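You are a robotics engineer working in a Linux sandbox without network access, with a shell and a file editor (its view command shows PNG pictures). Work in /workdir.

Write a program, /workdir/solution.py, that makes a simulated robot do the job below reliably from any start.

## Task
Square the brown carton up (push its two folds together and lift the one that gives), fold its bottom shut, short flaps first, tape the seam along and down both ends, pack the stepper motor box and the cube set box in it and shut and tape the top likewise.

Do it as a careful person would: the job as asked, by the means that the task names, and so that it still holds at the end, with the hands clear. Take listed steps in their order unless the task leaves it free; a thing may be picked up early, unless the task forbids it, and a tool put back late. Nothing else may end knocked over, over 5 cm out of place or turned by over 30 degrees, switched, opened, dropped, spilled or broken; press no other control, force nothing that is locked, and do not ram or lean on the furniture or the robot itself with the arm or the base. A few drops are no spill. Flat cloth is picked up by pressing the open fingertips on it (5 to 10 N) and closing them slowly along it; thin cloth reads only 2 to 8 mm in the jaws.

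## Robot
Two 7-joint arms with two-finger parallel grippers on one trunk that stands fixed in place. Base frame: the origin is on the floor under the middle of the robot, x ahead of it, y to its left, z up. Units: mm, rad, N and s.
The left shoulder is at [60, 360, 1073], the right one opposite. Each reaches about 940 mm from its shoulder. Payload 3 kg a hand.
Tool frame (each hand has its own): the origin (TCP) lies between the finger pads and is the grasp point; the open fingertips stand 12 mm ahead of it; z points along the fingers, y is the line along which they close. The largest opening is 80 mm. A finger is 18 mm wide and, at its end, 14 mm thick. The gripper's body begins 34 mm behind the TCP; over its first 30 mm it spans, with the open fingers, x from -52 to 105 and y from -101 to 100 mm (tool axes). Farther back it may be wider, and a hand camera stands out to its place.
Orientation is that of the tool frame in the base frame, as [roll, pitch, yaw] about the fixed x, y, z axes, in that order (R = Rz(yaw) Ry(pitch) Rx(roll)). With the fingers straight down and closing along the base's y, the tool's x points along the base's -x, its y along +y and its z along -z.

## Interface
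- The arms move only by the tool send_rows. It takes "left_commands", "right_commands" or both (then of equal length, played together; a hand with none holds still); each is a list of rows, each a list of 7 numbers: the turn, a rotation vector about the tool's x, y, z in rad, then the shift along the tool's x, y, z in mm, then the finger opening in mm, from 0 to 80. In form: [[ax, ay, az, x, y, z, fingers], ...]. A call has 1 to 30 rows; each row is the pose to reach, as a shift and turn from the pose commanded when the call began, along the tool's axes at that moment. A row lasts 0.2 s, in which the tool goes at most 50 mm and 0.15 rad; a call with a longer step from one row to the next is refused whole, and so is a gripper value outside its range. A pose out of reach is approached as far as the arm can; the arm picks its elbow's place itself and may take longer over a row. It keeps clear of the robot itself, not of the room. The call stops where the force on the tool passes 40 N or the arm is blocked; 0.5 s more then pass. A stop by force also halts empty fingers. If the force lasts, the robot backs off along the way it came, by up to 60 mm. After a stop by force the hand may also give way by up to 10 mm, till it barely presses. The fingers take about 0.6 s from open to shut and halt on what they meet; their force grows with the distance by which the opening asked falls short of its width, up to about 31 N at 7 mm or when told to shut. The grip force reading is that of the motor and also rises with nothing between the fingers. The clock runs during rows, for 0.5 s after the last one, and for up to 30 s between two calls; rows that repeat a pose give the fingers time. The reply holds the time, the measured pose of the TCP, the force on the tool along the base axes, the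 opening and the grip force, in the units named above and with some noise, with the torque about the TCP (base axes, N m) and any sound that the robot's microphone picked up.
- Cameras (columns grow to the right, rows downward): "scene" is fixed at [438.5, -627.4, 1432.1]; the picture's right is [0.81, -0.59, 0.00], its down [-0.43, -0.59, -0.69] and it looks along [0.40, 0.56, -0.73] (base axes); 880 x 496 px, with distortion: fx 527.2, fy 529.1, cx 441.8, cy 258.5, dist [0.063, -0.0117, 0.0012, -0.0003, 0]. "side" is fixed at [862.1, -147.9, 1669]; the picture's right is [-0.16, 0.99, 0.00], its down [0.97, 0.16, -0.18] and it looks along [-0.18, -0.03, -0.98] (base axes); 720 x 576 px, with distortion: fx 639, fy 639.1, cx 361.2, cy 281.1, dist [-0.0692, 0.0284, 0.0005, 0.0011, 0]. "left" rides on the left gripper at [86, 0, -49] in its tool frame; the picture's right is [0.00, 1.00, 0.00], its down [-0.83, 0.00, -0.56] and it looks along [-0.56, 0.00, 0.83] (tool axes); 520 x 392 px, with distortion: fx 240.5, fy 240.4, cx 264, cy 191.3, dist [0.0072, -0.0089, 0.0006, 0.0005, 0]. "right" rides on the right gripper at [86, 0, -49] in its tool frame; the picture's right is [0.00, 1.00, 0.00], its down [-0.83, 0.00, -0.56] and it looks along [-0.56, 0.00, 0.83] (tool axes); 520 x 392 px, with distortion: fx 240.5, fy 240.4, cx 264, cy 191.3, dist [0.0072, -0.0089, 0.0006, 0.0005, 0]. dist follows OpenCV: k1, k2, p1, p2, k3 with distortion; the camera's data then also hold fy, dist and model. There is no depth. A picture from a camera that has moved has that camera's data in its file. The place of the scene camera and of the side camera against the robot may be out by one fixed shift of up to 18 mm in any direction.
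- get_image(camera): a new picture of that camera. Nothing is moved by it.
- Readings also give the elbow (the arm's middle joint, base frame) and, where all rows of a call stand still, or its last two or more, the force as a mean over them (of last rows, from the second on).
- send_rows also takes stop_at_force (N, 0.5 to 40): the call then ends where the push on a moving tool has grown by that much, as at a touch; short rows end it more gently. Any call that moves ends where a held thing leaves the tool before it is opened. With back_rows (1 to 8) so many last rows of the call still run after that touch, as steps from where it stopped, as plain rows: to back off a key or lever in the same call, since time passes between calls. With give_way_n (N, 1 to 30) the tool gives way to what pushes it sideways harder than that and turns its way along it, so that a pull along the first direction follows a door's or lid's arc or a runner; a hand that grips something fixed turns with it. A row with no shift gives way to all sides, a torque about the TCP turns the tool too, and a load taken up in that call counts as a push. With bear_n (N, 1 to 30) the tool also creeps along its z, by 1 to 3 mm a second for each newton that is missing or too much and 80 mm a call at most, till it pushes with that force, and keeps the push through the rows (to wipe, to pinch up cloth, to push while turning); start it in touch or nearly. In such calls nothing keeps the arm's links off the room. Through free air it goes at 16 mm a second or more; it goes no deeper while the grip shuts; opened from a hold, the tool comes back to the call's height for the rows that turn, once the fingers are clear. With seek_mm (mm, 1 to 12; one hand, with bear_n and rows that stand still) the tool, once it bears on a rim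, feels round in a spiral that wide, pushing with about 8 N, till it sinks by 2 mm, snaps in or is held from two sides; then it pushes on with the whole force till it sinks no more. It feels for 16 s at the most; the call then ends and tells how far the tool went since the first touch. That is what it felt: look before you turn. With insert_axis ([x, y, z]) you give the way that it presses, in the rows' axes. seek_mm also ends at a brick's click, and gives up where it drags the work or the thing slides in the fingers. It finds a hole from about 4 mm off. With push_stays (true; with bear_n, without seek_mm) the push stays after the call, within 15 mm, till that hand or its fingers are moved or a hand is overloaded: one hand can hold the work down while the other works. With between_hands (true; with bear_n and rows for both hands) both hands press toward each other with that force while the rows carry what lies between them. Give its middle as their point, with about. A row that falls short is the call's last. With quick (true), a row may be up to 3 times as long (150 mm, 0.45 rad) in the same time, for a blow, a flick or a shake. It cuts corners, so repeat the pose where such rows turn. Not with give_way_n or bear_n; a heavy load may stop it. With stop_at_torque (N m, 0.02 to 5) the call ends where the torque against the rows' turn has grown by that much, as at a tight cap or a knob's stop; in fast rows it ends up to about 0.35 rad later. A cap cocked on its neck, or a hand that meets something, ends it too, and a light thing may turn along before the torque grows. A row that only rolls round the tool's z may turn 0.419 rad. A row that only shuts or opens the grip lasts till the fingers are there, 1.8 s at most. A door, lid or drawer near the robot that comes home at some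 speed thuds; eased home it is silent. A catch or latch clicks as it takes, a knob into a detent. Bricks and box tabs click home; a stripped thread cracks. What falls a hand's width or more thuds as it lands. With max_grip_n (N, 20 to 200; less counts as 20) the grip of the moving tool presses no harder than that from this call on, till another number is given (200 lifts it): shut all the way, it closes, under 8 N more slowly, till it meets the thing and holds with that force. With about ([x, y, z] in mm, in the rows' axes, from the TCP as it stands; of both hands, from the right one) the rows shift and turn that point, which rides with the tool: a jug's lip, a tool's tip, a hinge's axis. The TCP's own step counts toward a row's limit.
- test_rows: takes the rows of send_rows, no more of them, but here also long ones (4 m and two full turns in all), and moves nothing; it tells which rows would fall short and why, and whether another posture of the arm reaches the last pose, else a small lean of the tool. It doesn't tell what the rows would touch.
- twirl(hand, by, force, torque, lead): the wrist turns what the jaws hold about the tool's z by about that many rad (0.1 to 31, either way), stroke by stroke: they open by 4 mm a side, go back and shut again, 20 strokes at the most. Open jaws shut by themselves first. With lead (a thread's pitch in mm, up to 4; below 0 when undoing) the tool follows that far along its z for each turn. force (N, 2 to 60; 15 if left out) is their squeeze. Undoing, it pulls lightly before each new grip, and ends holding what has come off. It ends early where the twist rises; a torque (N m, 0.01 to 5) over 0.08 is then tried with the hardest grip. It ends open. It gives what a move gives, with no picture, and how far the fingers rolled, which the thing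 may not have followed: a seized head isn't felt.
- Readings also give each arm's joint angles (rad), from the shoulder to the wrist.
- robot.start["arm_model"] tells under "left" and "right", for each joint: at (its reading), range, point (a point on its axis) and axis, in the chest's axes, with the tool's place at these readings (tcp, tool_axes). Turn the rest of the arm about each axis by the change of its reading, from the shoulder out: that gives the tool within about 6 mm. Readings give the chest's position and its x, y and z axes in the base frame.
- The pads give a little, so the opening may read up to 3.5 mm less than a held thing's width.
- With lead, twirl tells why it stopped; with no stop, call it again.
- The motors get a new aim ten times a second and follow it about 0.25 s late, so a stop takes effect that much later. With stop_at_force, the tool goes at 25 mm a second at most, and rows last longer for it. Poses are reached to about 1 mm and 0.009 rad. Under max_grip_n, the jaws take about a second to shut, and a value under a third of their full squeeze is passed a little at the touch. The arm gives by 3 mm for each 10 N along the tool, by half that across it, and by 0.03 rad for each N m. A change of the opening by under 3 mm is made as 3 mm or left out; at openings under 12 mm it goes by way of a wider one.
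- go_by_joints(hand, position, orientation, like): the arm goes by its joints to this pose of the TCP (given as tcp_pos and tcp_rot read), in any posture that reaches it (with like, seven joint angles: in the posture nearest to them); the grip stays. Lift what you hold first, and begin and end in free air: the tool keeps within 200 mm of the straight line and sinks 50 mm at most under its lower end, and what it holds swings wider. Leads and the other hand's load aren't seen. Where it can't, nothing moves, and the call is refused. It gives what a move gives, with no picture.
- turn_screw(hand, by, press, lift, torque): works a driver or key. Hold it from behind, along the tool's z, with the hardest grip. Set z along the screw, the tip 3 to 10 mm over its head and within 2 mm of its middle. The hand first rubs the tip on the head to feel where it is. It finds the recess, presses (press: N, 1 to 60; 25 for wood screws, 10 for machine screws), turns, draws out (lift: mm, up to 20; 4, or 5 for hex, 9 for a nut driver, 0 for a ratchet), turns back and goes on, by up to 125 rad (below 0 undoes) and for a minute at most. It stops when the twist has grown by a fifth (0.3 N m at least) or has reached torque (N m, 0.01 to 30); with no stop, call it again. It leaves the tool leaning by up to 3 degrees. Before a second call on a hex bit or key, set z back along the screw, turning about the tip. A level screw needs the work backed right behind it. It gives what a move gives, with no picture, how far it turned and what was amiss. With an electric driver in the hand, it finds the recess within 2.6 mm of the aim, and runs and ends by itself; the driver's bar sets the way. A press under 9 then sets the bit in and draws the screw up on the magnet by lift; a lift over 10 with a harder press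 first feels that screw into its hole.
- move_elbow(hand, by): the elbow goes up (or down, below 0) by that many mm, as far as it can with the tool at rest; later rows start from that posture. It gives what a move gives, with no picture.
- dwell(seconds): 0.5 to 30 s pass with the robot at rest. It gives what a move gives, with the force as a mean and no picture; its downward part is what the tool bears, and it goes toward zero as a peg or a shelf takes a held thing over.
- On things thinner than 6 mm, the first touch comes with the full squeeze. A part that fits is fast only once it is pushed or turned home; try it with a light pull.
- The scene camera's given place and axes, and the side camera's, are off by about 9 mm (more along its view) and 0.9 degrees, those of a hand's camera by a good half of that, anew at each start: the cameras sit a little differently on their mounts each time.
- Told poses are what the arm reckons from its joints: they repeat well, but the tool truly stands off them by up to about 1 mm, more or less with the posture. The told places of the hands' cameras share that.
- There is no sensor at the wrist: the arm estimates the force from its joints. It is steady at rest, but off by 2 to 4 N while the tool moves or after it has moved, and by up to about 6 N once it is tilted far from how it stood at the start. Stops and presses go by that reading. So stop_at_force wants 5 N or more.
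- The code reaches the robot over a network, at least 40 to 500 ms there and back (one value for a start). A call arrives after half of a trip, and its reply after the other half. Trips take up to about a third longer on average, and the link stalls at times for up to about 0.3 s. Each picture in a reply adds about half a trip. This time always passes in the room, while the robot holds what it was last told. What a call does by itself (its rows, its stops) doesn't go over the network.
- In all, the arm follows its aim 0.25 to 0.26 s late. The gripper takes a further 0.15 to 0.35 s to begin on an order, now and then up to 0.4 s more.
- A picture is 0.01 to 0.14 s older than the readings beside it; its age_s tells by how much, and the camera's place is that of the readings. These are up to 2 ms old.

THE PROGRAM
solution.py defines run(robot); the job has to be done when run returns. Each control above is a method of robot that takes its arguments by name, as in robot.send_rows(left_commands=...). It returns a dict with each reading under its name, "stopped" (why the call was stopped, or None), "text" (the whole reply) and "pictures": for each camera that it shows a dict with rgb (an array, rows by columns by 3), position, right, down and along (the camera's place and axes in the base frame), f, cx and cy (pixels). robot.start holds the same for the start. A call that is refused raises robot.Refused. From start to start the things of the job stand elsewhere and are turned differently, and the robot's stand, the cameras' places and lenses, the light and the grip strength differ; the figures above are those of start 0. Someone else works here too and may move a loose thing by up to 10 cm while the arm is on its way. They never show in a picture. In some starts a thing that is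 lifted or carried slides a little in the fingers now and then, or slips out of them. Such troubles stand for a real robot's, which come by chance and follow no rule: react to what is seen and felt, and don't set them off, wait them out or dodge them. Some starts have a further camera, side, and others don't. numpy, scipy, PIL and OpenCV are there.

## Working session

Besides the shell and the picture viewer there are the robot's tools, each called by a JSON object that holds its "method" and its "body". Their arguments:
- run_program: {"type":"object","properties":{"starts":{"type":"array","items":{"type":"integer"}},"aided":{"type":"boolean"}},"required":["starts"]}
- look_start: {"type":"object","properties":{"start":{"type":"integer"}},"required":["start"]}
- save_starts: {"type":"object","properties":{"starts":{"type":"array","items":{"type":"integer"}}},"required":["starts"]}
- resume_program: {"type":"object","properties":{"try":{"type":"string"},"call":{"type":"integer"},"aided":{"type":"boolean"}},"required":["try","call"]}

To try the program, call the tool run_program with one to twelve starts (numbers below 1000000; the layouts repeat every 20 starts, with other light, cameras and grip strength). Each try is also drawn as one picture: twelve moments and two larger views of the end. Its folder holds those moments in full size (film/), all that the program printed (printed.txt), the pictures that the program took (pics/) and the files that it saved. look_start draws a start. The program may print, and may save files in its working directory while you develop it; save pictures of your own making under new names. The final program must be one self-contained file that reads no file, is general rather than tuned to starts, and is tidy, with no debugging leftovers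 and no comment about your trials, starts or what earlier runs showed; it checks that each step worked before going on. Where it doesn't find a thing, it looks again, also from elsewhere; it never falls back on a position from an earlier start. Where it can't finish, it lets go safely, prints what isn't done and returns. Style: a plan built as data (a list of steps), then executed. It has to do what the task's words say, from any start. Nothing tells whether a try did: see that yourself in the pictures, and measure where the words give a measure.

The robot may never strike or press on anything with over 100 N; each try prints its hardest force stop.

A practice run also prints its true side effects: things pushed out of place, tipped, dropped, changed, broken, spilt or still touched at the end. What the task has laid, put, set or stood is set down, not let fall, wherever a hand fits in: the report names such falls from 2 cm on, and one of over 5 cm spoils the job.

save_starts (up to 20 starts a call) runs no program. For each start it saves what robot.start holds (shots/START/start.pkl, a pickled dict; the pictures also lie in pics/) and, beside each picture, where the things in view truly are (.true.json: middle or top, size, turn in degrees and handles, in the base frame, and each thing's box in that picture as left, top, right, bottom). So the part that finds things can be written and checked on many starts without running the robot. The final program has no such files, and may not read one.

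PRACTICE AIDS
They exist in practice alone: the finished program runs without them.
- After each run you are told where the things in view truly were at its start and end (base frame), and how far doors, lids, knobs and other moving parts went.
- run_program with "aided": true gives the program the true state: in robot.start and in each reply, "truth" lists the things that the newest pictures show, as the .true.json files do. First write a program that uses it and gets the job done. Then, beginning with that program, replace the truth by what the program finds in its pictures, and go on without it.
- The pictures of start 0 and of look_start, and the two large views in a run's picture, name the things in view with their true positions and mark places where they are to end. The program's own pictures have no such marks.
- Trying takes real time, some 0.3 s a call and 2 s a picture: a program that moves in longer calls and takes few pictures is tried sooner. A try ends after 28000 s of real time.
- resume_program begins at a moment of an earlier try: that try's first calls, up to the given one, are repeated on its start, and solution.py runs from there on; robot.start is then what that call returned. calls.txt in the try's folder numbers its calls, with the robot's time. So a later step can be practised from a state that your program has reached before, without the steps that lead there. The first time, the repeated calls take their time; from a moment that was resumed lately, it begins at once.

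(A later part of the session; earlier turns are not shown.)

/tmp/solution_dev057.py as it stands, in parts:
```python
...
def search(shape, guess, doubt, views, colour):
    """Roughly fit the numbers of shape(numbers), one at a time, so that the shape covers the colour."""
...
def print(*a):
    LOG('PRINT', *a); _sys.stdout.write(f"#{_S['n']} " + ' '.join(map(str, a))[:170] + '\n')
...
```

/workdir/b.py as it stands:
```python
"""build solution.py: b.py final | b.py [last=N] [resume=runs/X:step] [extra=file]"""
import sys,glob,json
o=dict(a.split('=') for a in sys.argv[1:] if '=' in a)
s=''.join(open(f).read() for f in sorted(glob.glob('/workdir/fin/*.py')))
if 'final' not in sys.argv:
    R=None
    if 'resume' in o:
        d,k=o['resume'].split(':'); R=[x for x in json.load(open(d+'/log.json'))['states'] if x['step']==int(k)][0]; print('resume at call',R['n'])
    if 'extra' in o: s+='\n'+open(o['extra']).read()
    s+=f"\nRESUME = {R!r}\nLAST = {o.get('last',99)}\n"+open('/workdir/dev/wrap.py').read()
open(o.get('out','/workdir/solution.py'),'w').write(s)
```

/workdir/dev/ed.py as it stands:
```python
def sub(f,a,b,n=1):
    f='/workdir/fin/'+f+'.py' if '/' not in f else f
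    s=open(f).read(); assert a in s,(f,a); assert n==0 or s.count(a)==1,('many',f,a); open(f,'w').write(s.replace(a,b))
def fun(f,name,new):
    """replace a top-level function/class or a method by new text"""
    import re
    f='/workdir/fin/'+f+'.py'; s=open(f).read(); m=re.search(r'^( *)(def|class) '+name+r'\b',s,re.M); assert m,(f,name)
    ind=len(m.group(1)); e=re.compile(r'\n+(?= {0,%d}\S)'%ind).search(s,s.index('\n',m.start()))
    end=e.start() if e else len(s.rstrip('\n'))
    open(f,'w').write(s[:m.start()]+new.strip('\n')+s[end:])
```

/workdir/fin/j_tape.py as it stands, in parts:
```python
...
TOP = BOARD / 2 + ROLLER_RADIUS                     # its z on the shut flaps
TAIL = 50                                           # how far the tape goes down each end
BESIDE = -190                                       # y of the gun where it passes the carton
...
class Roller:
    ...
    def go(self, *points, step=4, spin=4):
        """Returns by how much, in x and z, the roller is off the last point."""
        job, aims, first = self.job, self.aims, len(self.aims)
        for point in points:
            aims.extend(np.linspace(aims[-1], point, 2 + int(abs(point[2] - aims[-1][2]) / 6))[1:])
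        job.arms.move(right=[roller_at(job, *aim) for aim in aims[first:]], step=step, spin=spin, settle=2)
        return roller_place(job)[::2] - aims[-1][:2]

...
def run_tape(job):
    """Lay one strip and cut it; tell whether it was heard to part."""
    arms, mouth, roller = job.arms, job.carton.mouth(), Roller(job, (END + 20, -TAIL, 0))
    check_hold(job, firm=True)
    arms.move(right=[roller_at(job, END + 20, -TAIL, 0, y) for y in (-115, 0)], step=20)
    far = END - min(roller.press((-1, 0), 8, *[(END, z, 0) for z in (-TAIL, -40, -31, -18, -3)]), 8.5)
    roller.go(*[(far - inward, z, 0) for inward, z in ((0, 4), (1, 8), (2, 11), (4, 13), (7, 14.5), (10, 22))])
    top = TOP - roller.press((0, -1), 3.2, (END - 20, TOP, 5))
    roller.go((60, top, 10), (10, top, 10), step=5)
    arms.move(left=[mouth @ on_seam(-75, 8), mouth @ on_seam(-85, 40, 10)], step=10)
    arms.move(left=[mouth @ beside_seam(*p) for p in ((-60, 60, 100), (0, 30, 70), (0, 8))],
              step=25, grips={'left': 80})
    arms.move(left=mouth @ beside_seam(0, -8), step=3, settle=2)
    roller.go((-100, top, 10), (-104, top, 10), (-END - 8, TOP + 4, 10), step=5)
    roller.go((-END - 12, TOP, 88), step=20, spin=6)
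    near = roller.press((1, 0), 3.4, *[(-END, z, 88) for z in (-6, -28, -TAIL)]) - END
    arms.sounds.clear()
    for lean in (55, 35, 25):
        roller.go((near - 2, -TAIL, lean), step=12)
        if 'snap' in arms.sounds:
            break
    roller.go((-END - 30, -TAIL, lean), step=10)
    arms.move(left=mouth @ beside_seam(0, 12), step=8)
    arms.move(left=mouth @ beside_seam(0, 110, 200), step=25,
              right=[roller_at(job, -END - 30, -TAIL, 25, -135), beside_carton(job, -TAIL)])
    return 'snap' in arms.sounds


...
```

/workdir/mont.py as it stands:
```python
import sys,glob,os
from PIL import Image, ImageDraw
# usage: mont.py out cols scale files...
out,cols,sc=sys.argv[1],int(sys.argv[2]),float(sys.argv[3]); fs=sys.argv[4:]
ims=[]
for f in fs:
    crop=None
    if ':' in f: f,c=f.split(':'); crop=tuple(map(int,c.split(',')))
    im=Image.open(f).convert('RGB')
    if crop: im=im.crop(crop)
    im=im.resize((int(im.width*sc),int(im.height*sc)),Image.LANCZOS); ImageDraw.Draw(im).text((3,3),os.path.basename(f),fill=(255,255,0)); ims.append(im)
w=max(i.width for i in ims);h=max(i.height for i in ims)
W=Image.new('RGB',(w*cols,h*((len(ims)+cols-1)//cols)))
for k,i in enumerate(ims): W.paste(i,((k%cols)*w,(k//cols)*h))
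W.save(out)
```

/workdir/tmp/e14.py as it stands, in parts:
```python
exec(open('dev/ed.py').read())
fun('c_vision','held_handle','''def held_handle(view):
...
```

View /workdir/tmp/m.png

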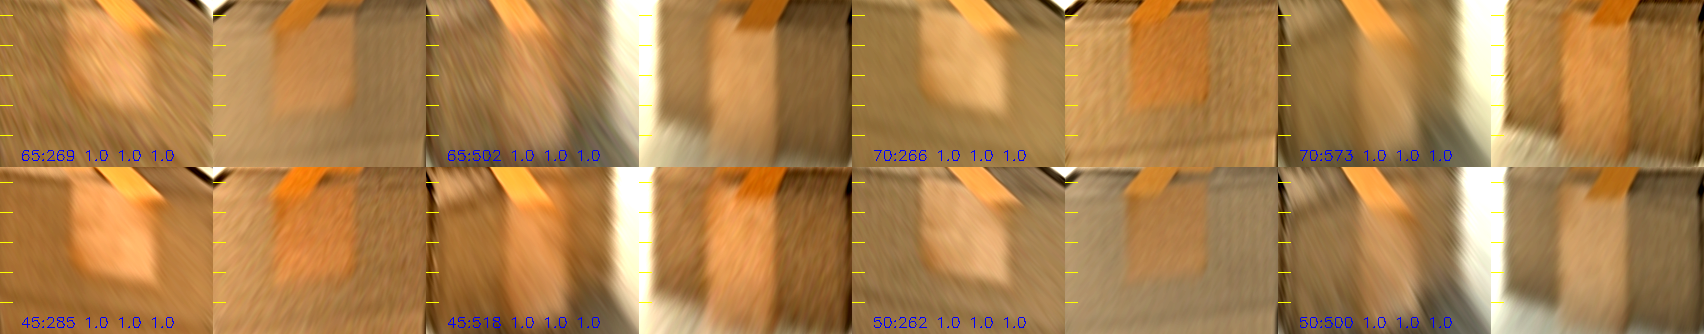

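```bash
cd /workdir && for f in runs/0{44,50,51,54,57,58,59,60,61,62,63}_start*/log.txt; do python - $f <<'E'
import sys,re
L=open(sys.argv[1]).read().split('\n')
for i,l in enumerate(L):
    if 'snap' in l:
        m=re.search(r'= go \[([-\d.]+),([-\d.]+),([-\d.]+)',L[i+1])
        if not m or float(m.group(1))>-100 or float(m.group(2))>-45: print(sys.argv[1][5:-8],l[:50],re.search('heard.*',l).group(0)[:40],L[i+1][:60])
E
done; P=runs/063_start65/pics; ls $P/*.png | tail -3; python mont.py tmp/m2.png 2 4 $(ls $P/*right.png | tail -1):140,70,340,240 $(ls runs/063_start45/pics/*right.png | tail -1):140,70,340,240
```

```text
044_start1 #412 1033s  go press run_tape tape l[612,-42,850]  heard: snap, rip  #412 = go [107.6,-26,0] off [6.4,-0.5] grip 44.0
044_start10 #421 1037s  go press run_tape tape l[612,-46,850]  heard: snap, rip  #421 = go [108.1,-26,0] off [6.9,-0.4] grip 35.0
044_start13 #441 921s  go press run_tape tape l[610,-46,850] e heard: snap, rip  #441 = go [107.6,-26,0] off [6.3,-0.7] grip 31.8
044_start15 #599 1147s  go press run_tape tape l[616,-53,850]  heard: snap, rip  #599 = go [106.1,-26,0] off [4.8,-0.7] grip 25.1
044_start16 #449 914s  go press run_tape tape l[609,-45,850] e heard: snap, rip  #449 = go [109.3,-26,0] off [5,-0] grip 26.6
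044_start17 #428 900s  go press run_tape tape l[613,-46,849] e heard: snap, rip  #428 = go [110.5,-26,0] off [5.3,-0.5] grip 44.1
044_start18 #235 460s  take_gun_away withdraw withdraw r[703,- heard: snap  #236 pic right check_hold put_gun_back take_gun_away wi  inh
044_start18 #565 1126s  go press run_tape tape l[606,-45,849]  heard: snap, rip  #565 = go [102.2,-26,0] off [5.2,-0.6] grip 26.7
044_start18 #584 1158s  take_gun_away withdraw withdraw r[694, heard: snap  #585 pic right check_hold put_gun_back take_gun_away wi  inh
044_start18 #643 1265s  go press run_tape tape l[616,-53,849]  heard: snap, rip  #643 = go [105.9,-26,0] off [5.6,-1.2] grip 25.2
044_start19 #533 1076s  go press run_tape tape l[608,-45,850]  heard: snap, rip  #533 = go [97.7,-26,0] off [4.3,-0.5] grip 21.8
044_start3 #410 846s  go press run_tape tape l[611,-46,849] e heard: snap, rip  #410 = go [108.2,-26,0] off [6.1,-0.4] grip 38.0
044_start9 #445 944s  go press run_tape tape l[612,-45,849] e heard: snap, rip  #445 = go [96.6,-26,0] off [4.7,-0.5] grip 24.0
050_start40 #572 1071s  go press run_tape tape l[614,-41,849]  heard: snap, rip  #572 = go [107.3,-26,0] off [7.4,-0.4] grip 41.2
050_start41 #430 987s  go press run_tape tape l[609,-45,850] e heard: snap, rip  #430 = go [105.3,-26,0] off [7.6,-0.5] grip 34.0
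050_start43 #420 1027s  go press run_tape tape l[606,-45,849]  heard: snap, rip  #420 = go [107.7,-26,0] off [7.3,-1.6] grip 43.2
050_start44 #425 844s  go press run_tape tape l[613,-44,850] e heard: snap, rip  #425 = go [107.7,-26,0] off [6.1,-0.7] grip 33.1
050_start45 #430 912s  go press run_tape tape l[611,-49,850] e heard: snap, rip  #430 = go [97.3,-26,0] off [4.9,0.3] grip 23.3
050_start46 #434 959s  go press run_tape tape l[611,-46,850] e heard: snap, rip  #434 = go [104.5,-26,0] off [7,-1.1] grip 33.9
050_start47 #415 852s  go press run_tape tape l[613,-42,849] e heard: snap, rip  #415 = go [106.6,-26,0] off [6.8,-1.4] grip 40.8
050_start48 #449 905s  go press run_tape tape l[607,-46,849] e heard: snap, rip  #449 = go [107.2,-26,0] off [6.9,-0.1] grip 35.9
050_start49 #217 547s  jaws let_go withdraw withdraw l[500,360 heard: snap  #218 550s  travel rest let_go withdraw withdraw l[500,360,10
050_start50 #461 924s  go press run_tape tape l[615,-54,850] e heard: rip, snap, rip  #461 = go [97.5,-26,0] off [5.4,-0.4] grip 24.1
050_start51 #429 895s  go press run_tape tape l[613,-46,849] e heard: snap, rip  #429 = go [106.3,-26,0] off [7.4,-1] grip 30.9
050_start52 #447 911s  go press run_tape tape l[616,-45,849] e heard: snap, rip  #447 = go [107.4,-26,0] off [6.8,-0.9] grip 33.8
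051_start18 #582 1162s  go press _press run_tape tape l[615,-5 heard: snap, rip  #582 = go [97,-26,0] off [5.4,-0.4] grip 26.2
051_start18 #598 1213s  take_gun_away withdraw withdraw r[578, heard: snap  #599 1216s  take_gun_away withdraw withdraw r[712,-269,1044]
051_start18 #647 1305s  go press _press run_tape tape l[618,-5 heard: snap, rip  #647 = go [97.5,-26,0] off [5.8,-0.8] grip 26.4
051_start40 #588 1156s  go press _press run_tape tape l[616,-5 heard: snap, rip  #588 = go [105.1,-26,0] off [8.6,-1] grip 40.9
051_start40 #605 1208s  take_gun_away withdraw withdraw r[580, heard: snap  #606 1212s  take_gun_away withdraw withdraw r[768,-277,1044]
051_start40 #649 1290s  go press _press run_tape tape l[615,-5 heard: snap, rip  #649 = go [107.2,-26,0] off [7.5,-0.6] grip 40.9
051_start45 #554 1133s  go press _press run_tape tape l[614,-5 heard: snap, rip  #554 = go [97.6,-26,0] off [4.8,-0.7] grip 23.2
051_start45 #570 1184s  take_gun_away withdraw withdraw r[564, heard: snap  #571 1187s  take_gun_away withdraw withdraw r[711,-270,1045]
051_start45 #619 1277s  go press _press run_tape tape l[619,-5 heard: snap, rip  #619 = go [96.1,-3,0] off [4.8,-0.5] grip 23.3
051_start49 #598 1436s  go press _press run_tape tape l[616,-5 heard: snap, rip  #598 = go [97.5,-26,0] off [5.3,-0.5] grip 23.3
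051_start49 #614 1493s  take_gun_away withdraw withdraw r[579, heard: snap  #615 1496s  take_gun_away withdraw withdraw r[714,-268,1043]
051_start49 #662 1602s  go press _press run_tape tape l[618,-5 heard: snap, rip  #662 = go [97.8,-26,0] off [5.5,-0.9] grip 23.8
061_start70 #248 496s  take_gun_away withdraw withdraw r[716,- heard: snap  #249 pic right check_hold put_gun_back take_gun_away wi  inh
061_start70 #327 651s  take_gun_away withdraw withdraw r[715,- heard: snap  #328 pic right check_hold put_gun_back take_gun_away wi  inh
061_start70 #422 838s  take_gun_away withdraw withdraw r[714,- heard: snap  #423 pic right check_hold put_gun_back take_gun_away wi  inh
061_start70 #517 1042s  run_tape tape l[703,129,1026] e[0,-0.2 heard: snap  #518 pic right check_hold put_gun_back tape  inhand[-54,16,1
063_start45 #469 964s  go press run_tape tape l[614,-59,850] e heard: snap, rip  #469 = go [96.1,-40,0] off [5.9,0.1] grip 22.7
063_start50 #450 906s  go press run_tape tape l[614,-57,850] e heard: snap, rip  #450 = go [97.6,-40,0] off [6.4,-0.4] grip 24.1
063_start51 #444 918s  go press run_tape tape l[615,-58,849] e heard: snap, rip  #444 = go [107.4,-40,0] off [6.2,-1.2] grip 30.5
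063_start65 #456 913s  go press run_tape tape r[812,-95,991] e heard: snap, rip  #456 = go [95.6,-31,0] off [4,-0.5] grip 22.0
063_start69 #446 1017s  go press run_tape tape l[614,-58,850]  heard: snap, rip  #446 = go [107.8,-40,0] off [6.4,-0.7] grip 36.0
063_start70 #437 904s  go press run_tape tape l[607,-45,850] e heard: rip, snap, rip  #437 = go [97.6,-40,0] off [6.5,-0.6] grip 21.7
063_start70 #458 961s  take_gun_away withdraw withdraw r[523,- heard: snap  #459 964s  take_gun_away withdraw withdraw r[696,-268,1049] 
063_start70 #524 1081s  go press run_tape tape l[615,-58,849]  heard: snap, rip  #524 = go [97.4,-40,0] off [5.8,-0.2] grip 21.9
runs/063_start65/pics/548_right.png
runs/063_start65/pics/554_left.png
runs/063_start65/pics/555_right.png
```

View /workdir/tmp/m2.png

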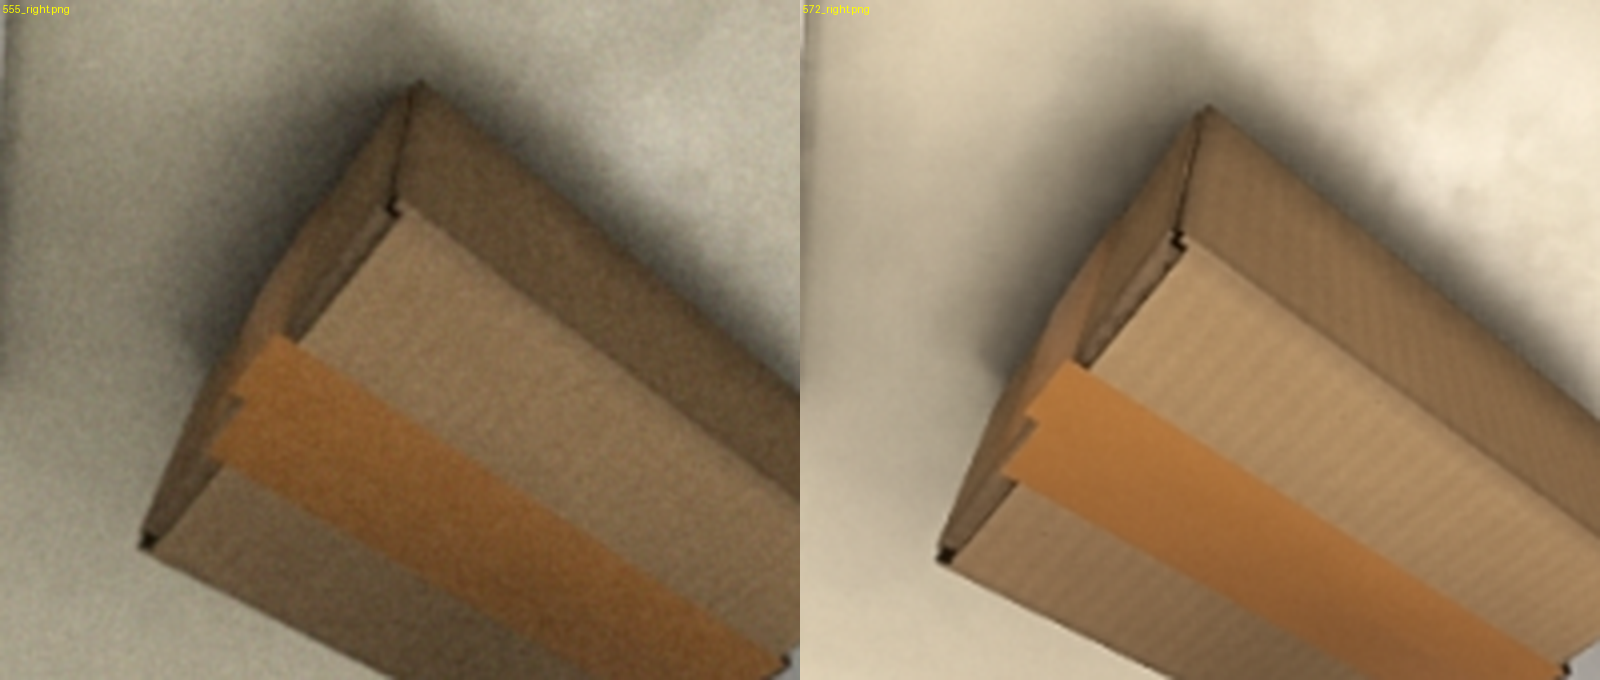

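```bash
cd /workdir && for f in runs/0{50,63}_start*/log.txt; do python - $f <<'E'
import sys,re
L=open(sys.argv[1]).read().split('\n'); out=[]
for i,l in enumerate(L):
    m=re.search(r'= go \[([-\d.]+),([-\d.]+),([-\d.]+)\] off \[([-\d.]+),([-\d.]+)',l)
    if m:
        x,z,lean,ox,oz=map(float,m.groups())
        if x<-100 and lean==88 and z>10: out.append([])
        h=re.search('heard: ([a-z, ]*)',L[i-1])
        if x<-100 and z<0 and h: out[-1].append(f"z{z:.0f}/l{lean:.0f}({oz:+.0f}):{h.group(1).strip()}")
for o in out: print(sys.argv[1][5:-8],' | '.join(o))
E
done
```

```text
050_start40 z-6/l88(-2):rip | z-28/l88(-2):rip | z-50/l88(-2):rip | z-50/l35(-2):snap
050_start40 z-6/l88(-2):rip | z-28/l88(-1):rip | z-50/l88(-2):rip, snap, rip | z-50/l55(-2):rip | z-50/l35(-2):snap
050_start41 z-6/l88(-2):rip | z-28/l88(-1):rip | z-50/l88(-2):rip | z-50/l35(-0):snap
050_start41 z-6/l88(-1):rip | z-28/l88(-1):rip | z-50/l88(-1):rip, snap, rip | z-50/l55(-1):rip, rip | z-50/l35(-1):snap
050_start43 z-6/l88(-1):rip | z-28/l88(-0):rip | z-50/l88(-0):rip | z-50/l35(-1):snap
050_start43 z-6/l88(-2):rip | z-28/l88(-2):rip | z-50/l88(-2):rip, snap, rip | z-50/l55(-1):rip | z-50/l35(-2):snap
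050_start44 z-6/l88(-1):rip | z-28/l88(-1):rip | z-50/l88(-1):rip | z-50/l35(-0):snap
050_start44 z-6/l88(-1):rip | z-28/l88(-2):rip | z-50/l88(-1):rip, snap, rip | z-50/l55(-1):rip | z-50/l35(-1):snap
050_start45 z-6/l88(-2):rip | z-28/l88(-1):rip | z-50/l88(-1):rip | z-50/l35(-0):snap
050_start45 z-6/l88(-2):rip | z-28/l88(-2):rip | z-50/l88(-2):rip, snap, rip | z-50/l55(+1):rip | z-50/l35(-1):snap
050_start46 z-6/l88(-3):rip | z-28/l88(-1):rip | z-50/l88(-1):rip | z-50/l35(-2):snap
050_start46 z-6/l88(-1):rip | z-28/l88(-1):rip | z-50/l88(-1):rip, snap, rip | z-50/l55(-2):rip | z-50/l35(-1):snap
050_start47 z-6/l88(-0):rip | z-28/l88(-1):rip | z-50/l88(-1):rip | z-50/l35(-2):snap
050_start47 z-6/l88(-2):rip | z-28/l88(-1):rip | z-50/l88(-1):rip, snap, rip | z-50/l55(-1):rip | z-50/l35(-1):snap
050_start48 z-6/l88(-2):rip | z-28/l88(-2):rip | z-50/l88(-2):rip | z-50/l35(-1):snap
050_start48 z-6/l88(-2):rip | z-28/l88(-1):rip | z-50/l88(-1):rip, snap, rip | z-50/l55(-1):rip, rip | z-50/l35(-1):snap
050_start50 z-6/l88(-1):rip | z-28/l88(-1):rip | z-50/l88(-1):rip | z-50/l35(-1):snap
050_start50 z-6/l88(-2):rip | z-28/l88(-2):rip | z-50/l88(-2):rip, snap, rip | z-50/l55(+1):rip | z-50/l35(-0):snap
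050_start51 z-6/l88(-2):rip | z-28/l88(-1):rip | z-50/l88(-1):rip | z-50/l35(-1):snap
050_start51 z-6/l88(-1):rip | z-28/l88(-1):rip | z-50/l88(-1):rip, snap, rip | z-50/l55(-1):rip, rip | z-50/l35(-1):snap
050_start52 z-6/l88(-0):rip | z-28/l88(-1):rip | z-50/l88(-1):rip | z-50/l35(-1):snap
050_start52 z-6/l88(-0):rip | z-28/l88(-1):rip | z-50/l88(-1):rip, snap, rip | z-50/l55(-1):rip, rip | z-50/l35(-1):snap
063_start45 z-6/l88(-2):rip | z-28/l88(-2):rip | z-50/l88(-2):rip | z-50/l35(-0):snap
063_start45 z-6/l88(-1):rip | z-28/l88(-1):rip | z-50/l88(-1):rip, snap, rip | z-50/l55(+1):rip | z-50/l35(-0):snap
063_start50 z-6/l88(-1):rip | z-28/l88(-2):rip | z-50/l88(-2):rip | z-50/l35(-1):snap
063_start50 z-6/l88(-1):rip | z-28/l88(-1):rip | z-50/l88(-2):rip, snap, rip | z-50/l55(+0):rip | z-50/l35(-0):snap
063_start51 z-6/l88(-2):rip | z-28/l88(-1):rip | z-50/l88(-2):rip | z-50/l35(-1):snap
063_start51 z-6/l88(-1):rip | z-28/l88(-1):rip | z-50/l88(-1):rip, snap, rip | z-50/l55(-1):rip, rip | z-50/l35(-1):snap
063_start65 z-6/l88(-1):rip | z-28/l88(-2):rip | z-50/l88(-1):rip | z-50/l35(-0):snap
063_start65 z-6/l88(-1):rip | z-28/l88(-1):rip | z-50/l88(-1):rip, snap, rip | z-50/l55(+0):rip | z-50/l35(-1):snap
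063_start69 z-6/l88(-0):rip | z-28/l88(-1):rip | z-50/l88(-1):rip | z-50/l35(-1):snap
063_start69 z-6/l88(-1):rip | z-28/l88(-1):rip | z-50/l88(-2):rip, snap, rip | z-50/l55(-1):rip | z-50/l35(-1):rip, snap
063_start70 z-6/l88(-1):rip | z-28/l88(-2):rip | z-50/l88(-2):rip | z-50/l35(-0):snap
063_start70 
063_start70 z-6/l88(-1):rip | z-28/l88(-1):rip | z-50/l88(-1):rip, snap, rip | z-50/l55(+1):rip | z-50/l35(-1):snap
```

```bash
cd /workdir
cp -r fin fin_v7; python - <<'E'
exec(open('dev/ed.py').read())
sub('j_tape',"TAIL = 50                                           # how far the tape goes down each end","TAIL = 37                                           # how far the roller goes down each end: short of its middle")
sub('j_tape',"for z in (-TAIL, -40, -31, -18, -3)","for z in (-TAIL, -20, -3)")
sub('j_tape',"for z in (-6, -28, -TAIL)","for z in (-6, -22, -TAIL)")
sub('j_tape',"roller.go((near - 2, -TAIL, lean), step=12)","roller.go((near - 2, 2 - TAIL, lean), step=12)")
E
python b.py; cat > tmp/ev.py <<'E'
import sys,re,glob
for f in sorted(sum([glob.glob(f'runs/{r}_start*/log.txt') for r in sys.argv[1:]],[])):
    L=open(f).read().split('\n'); out=[]
    for i,l in enumerate(L):
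        m=re.search(r'= go \[([-\d.]+),([-\d.]+),([-\d.]+)\] off \[([-\d.]+),([-\d.]+)\] grip ([\d.]+)',l)
        if m:
            x,z,lean,ox,oz,g=map(float,m.groups())
            if x>120 and z<-20: out.append([f'g{g:.0f}'])
            h=re.search('heard: ([a-z, ]*)',L[i-1]); h=h and h.group(1).strip().replace('rip','*').replace('snap','S').replace(', ','')
            if lean==10 and x==10: out[-1].append(f'[top {z+oz-13.6:+.1f}]')
            elif h and (z<0 or x>96): out[-1].append(f"{'F' if x>0 else 'N'}{z:.0f}"+(f"/{115.2-x:.0f}" if x>0 else f"/l{lean:.0f}" if lean!=88 else '')+h)
        if '= tape_shown' in l: out[-1].append(l.split('tape_shown')[1][:17])
    for o in out: print(f[5:-8],' '.join(o))
E
python tmp/ev.py 063 050
```

```text
050_start40 g41 F-26/9* F-3/9* F22/18* [top +0.0] N-6* N-28* N-50* N-50/l35S  (1.00 1.00 1.00)
050_start40 g41 F-50/8* F-26/8S* F-3/9* [top -2.4] N-6* N-28* N-50*S* N-50/l55* N-50/l35S  (1.00 1.00 1.00)
050_start41 g33 F-26/10* F-3/11* [top -1.0] N-6* N-28* N-50* N-50/l35S  (1.00 1.00 1.00)
050_start41 g34 F-50/8* F-26/10S* F-3/11* [top -0.3] N-6* N-28* N-50*S* N-50/l55** N-50/l35S  (1.00 1.00 1.00)
050_start43 g43 F-26/9* F-3/9* F22/18* [top -0.3] N-6* N-28* N-50* N-50/l35S  (1.00 1.00 1.00)
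050_start43 g43 F-50/8* F-26/8S* F-3/8* [top +0.3] N-6* N-28* N-50*S* N-50/l55* N-50/l35S  (1.00 1.00 1.00)
050_start44 g33 F-26/9* F-3/10* [top +1.2] N-6* N-28* N-50* N-50/l35S  (1.00 1.00 1.00)
050_start44 g33 F-50/8* F-26/8S* F-3/10* [top +0.8] N-6* N-28* N-50*S* N-50/l55* N-50/l35S  (1.00 1.00 1.00)
050_start45 g23 F-26/18* [top +0.2] N-6* N-28* N-50* N-50/l35S  (1.00 1.00 1.00)
050_start45 g23 F-50/11* F-26/18S* F-3/18* [top +1.5] N-6* N-28* N-50*S* N-50/l55* N-50/l35S  (1.00 1.00 1.00)
050_start46 g34 F-26/9* F-3/10* F22/18* [top -0.6] N-6* N-28* N-50* N-50/l35S  (1.00 1.00 1.00)
050_start46 g34 F-50/8* F-26/11S* F-3/12* [top -0.5] N-6* N-28* N-50*S* N-50/l55* N-50/l35S  (1.00 1.00 1.00)
050_start47 g41 F-26/9* F-3/10* [top -0.6] N-6* N-28* N-50* N-50/l35S  (1.00 1.00 1.00)
050_start47 g41 F-50/8* F-26/9S* F-3/9* [top -0.4] N-6* N-28* N-50*S* N-50/l55* N-50/l35S  (1.00 1.00 1.00)
050_start48 g36 F-26/7* F-3/8* F22/18* [top +0.2] N-6* N-28* N-50* N-50/l35S  (1.00 1.00 1.00)
050_start48 g36 F-50/8* F-26/8S* F-3/9* [top -0.2] N-6* N-28* N-50*S* N-50/l55** N-50/l35S  (1.00 1.00 1.00)
050_start49 g24 F-26/18* F-3/18* [top +0.8]
050_start50 g24 F-26/18* F-3/18* [top +2.1] N-6* N-28* N-50* N-50/l35S  (1.00 1.00 1.00)
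050_start50 g24 F-50/8* F-50/18* F-26/18*S* F-3/18* [top +2.3] N-6* N-28* N-50*S* N-50/l55* N-50/l35S  (1.00 1.00 1.00)
050_start51 g31 F-26/9* F-3/10* [top +0.7] N-6* N-28* N-50* N-50/l35S  (1.00 1.00 1.00)
050_start51 g32 F-50/8* F-26/9S* F-3/10* [top +0.4] N-6* N-28* N-50*S* N-50/l55** N-50/l35S  (1.00 1.00 1.00)
050_start52 g34 F-26/9* F-3/10* [top +2.2] N-6* N-28* N-50* N-50/l35S  (1.00 1.00 1.00)
050_start52 g34 F-50/8* F-26/8S* F-3/8* F22/18* [top +2.1] N-6* N-28* N-50*S* N-50/l55** N-50/l35S  (1.00 1.00 1.00)
063_start45 g23 F-40/19* F-31/19* F-3/19* [top +2.3] N-6* N-28* N-50* N-50/l35S  (1.00 1.00 1.00)
063_start45 g23 F-50/12* F-40/19S* F-31/19* F-3/19* [top +2.9] N-6* N-28* N-50*S* N-50/l55* N-50/l35S  (1.00 1.00 1.00)
063_start50 g24 F-40/17* F-31/17* F-3/17* [top +2.2] N-6* N-28* N-50* N-50/l35S  (1.00 1.00 1.00)
063_start50 g24 F-50/8* F-40/18S* F-31/18* F-3/18* [top +2.3] N-6* N-28* N-50*S* N-50/l55* N-50/l35S  (1.00 1.00 1.00)
063_start51 g31 F-40/9* F-31/10* F-3/10* [top +0.0] N-6* N-28* N-50* N-50/l35S  (1.00 1.00 1.00)
063_start51 g31 F-50/8* F-40/8S* F-31/9* F-3/10* [top +0.2] N-6* N-28* N-50*S* N-50/l55** N-50/l35S  (1.00 1.00 1.00)
063_start65 g22 F-40/18* F-31/18* F-3/18* [top +1.1] N-6* N-28* N-50* N-50/l35S  (1.00 1.00 1.00)
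063_start65 g22 F-50/8* F-50/20* F-31/20S* [top +3.1] N-6* N-28* N-50*S* N-50/l55* N-50/l35S  (1.00 1.00 1.00)
063_start69 g36 F-40/8* F-31/9* F-3/10* [top -0.4] N-6* N-28* N-50* N-50/l35S  (1.00 1.00 1.00)
063_start69 g36 F-50/7* F-40/7S* F-31/8* F-3/8* [top -0.1] N-6* N-28* N-50*S* N-50/l55* N-50/l35*S  (1.00 1.00 1.00)
063_start70 g22 F-40/17* F-31/17* F-3/17* F22/18* [top +3.3] N-6* N-28* N-50* N-50/l35S  (1.00 1.00 1.00)
063_start70 g22 F-50/10* F-50/16* F-40/18*S* F-31/18* F-3/18* [top +3.5]
063_start70 g22 F-50/9* F-40/18S* F-31/18* F-3/18* [top +2.9] N-6* N-28* N-50*S* N-50/l55* N-50/l35S  (1.00 1.00 1.00)
```

```bash
cd /workdir && sed -i 's/^TAIL = 37 /TAIL = 38 /' fin/j_tape.py && python b.py && diff fin/j_tape.py fin_v6/j_tape.py
```

```text
7c7
< TAIL = 38                                           # how far the roller goes down each end: short of its middle
---
> TAIL = 50                                           # how far the tape goes down each end
112,113d111
<             if depth > 13:      # weak jaws are pried open; they press hardest while that goes on, so push anew
<                 self.go(self.aims[-1] - 8 * way)
126c124
<     far = END - min(roller.press((-1, 0), 8, *[(END, z, 0) for z in (-TAIL, -20, -3)]), 8.5)
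---
>     far = END - min(roller.press((-1, 0), 8, *[(END, z, 0) for z in (-TAIL, -26, -3)]), 8.5)
136c134
<     near = roller.press((1, 0), 3.4, *[(-END, z, 88) for z in (-6, -22, -TAIL)]) - END
---
>     near = roller.press((1, 0), 3.4, *[(-END, z, 88) for z in (-6, -28, -TAIL)]) - END
139c137
<         roller.go((near - 2, 2 - TAIL, lean), step=12)
---
>         roller.go((near - 2, -TAIL, lean), step=12)
```

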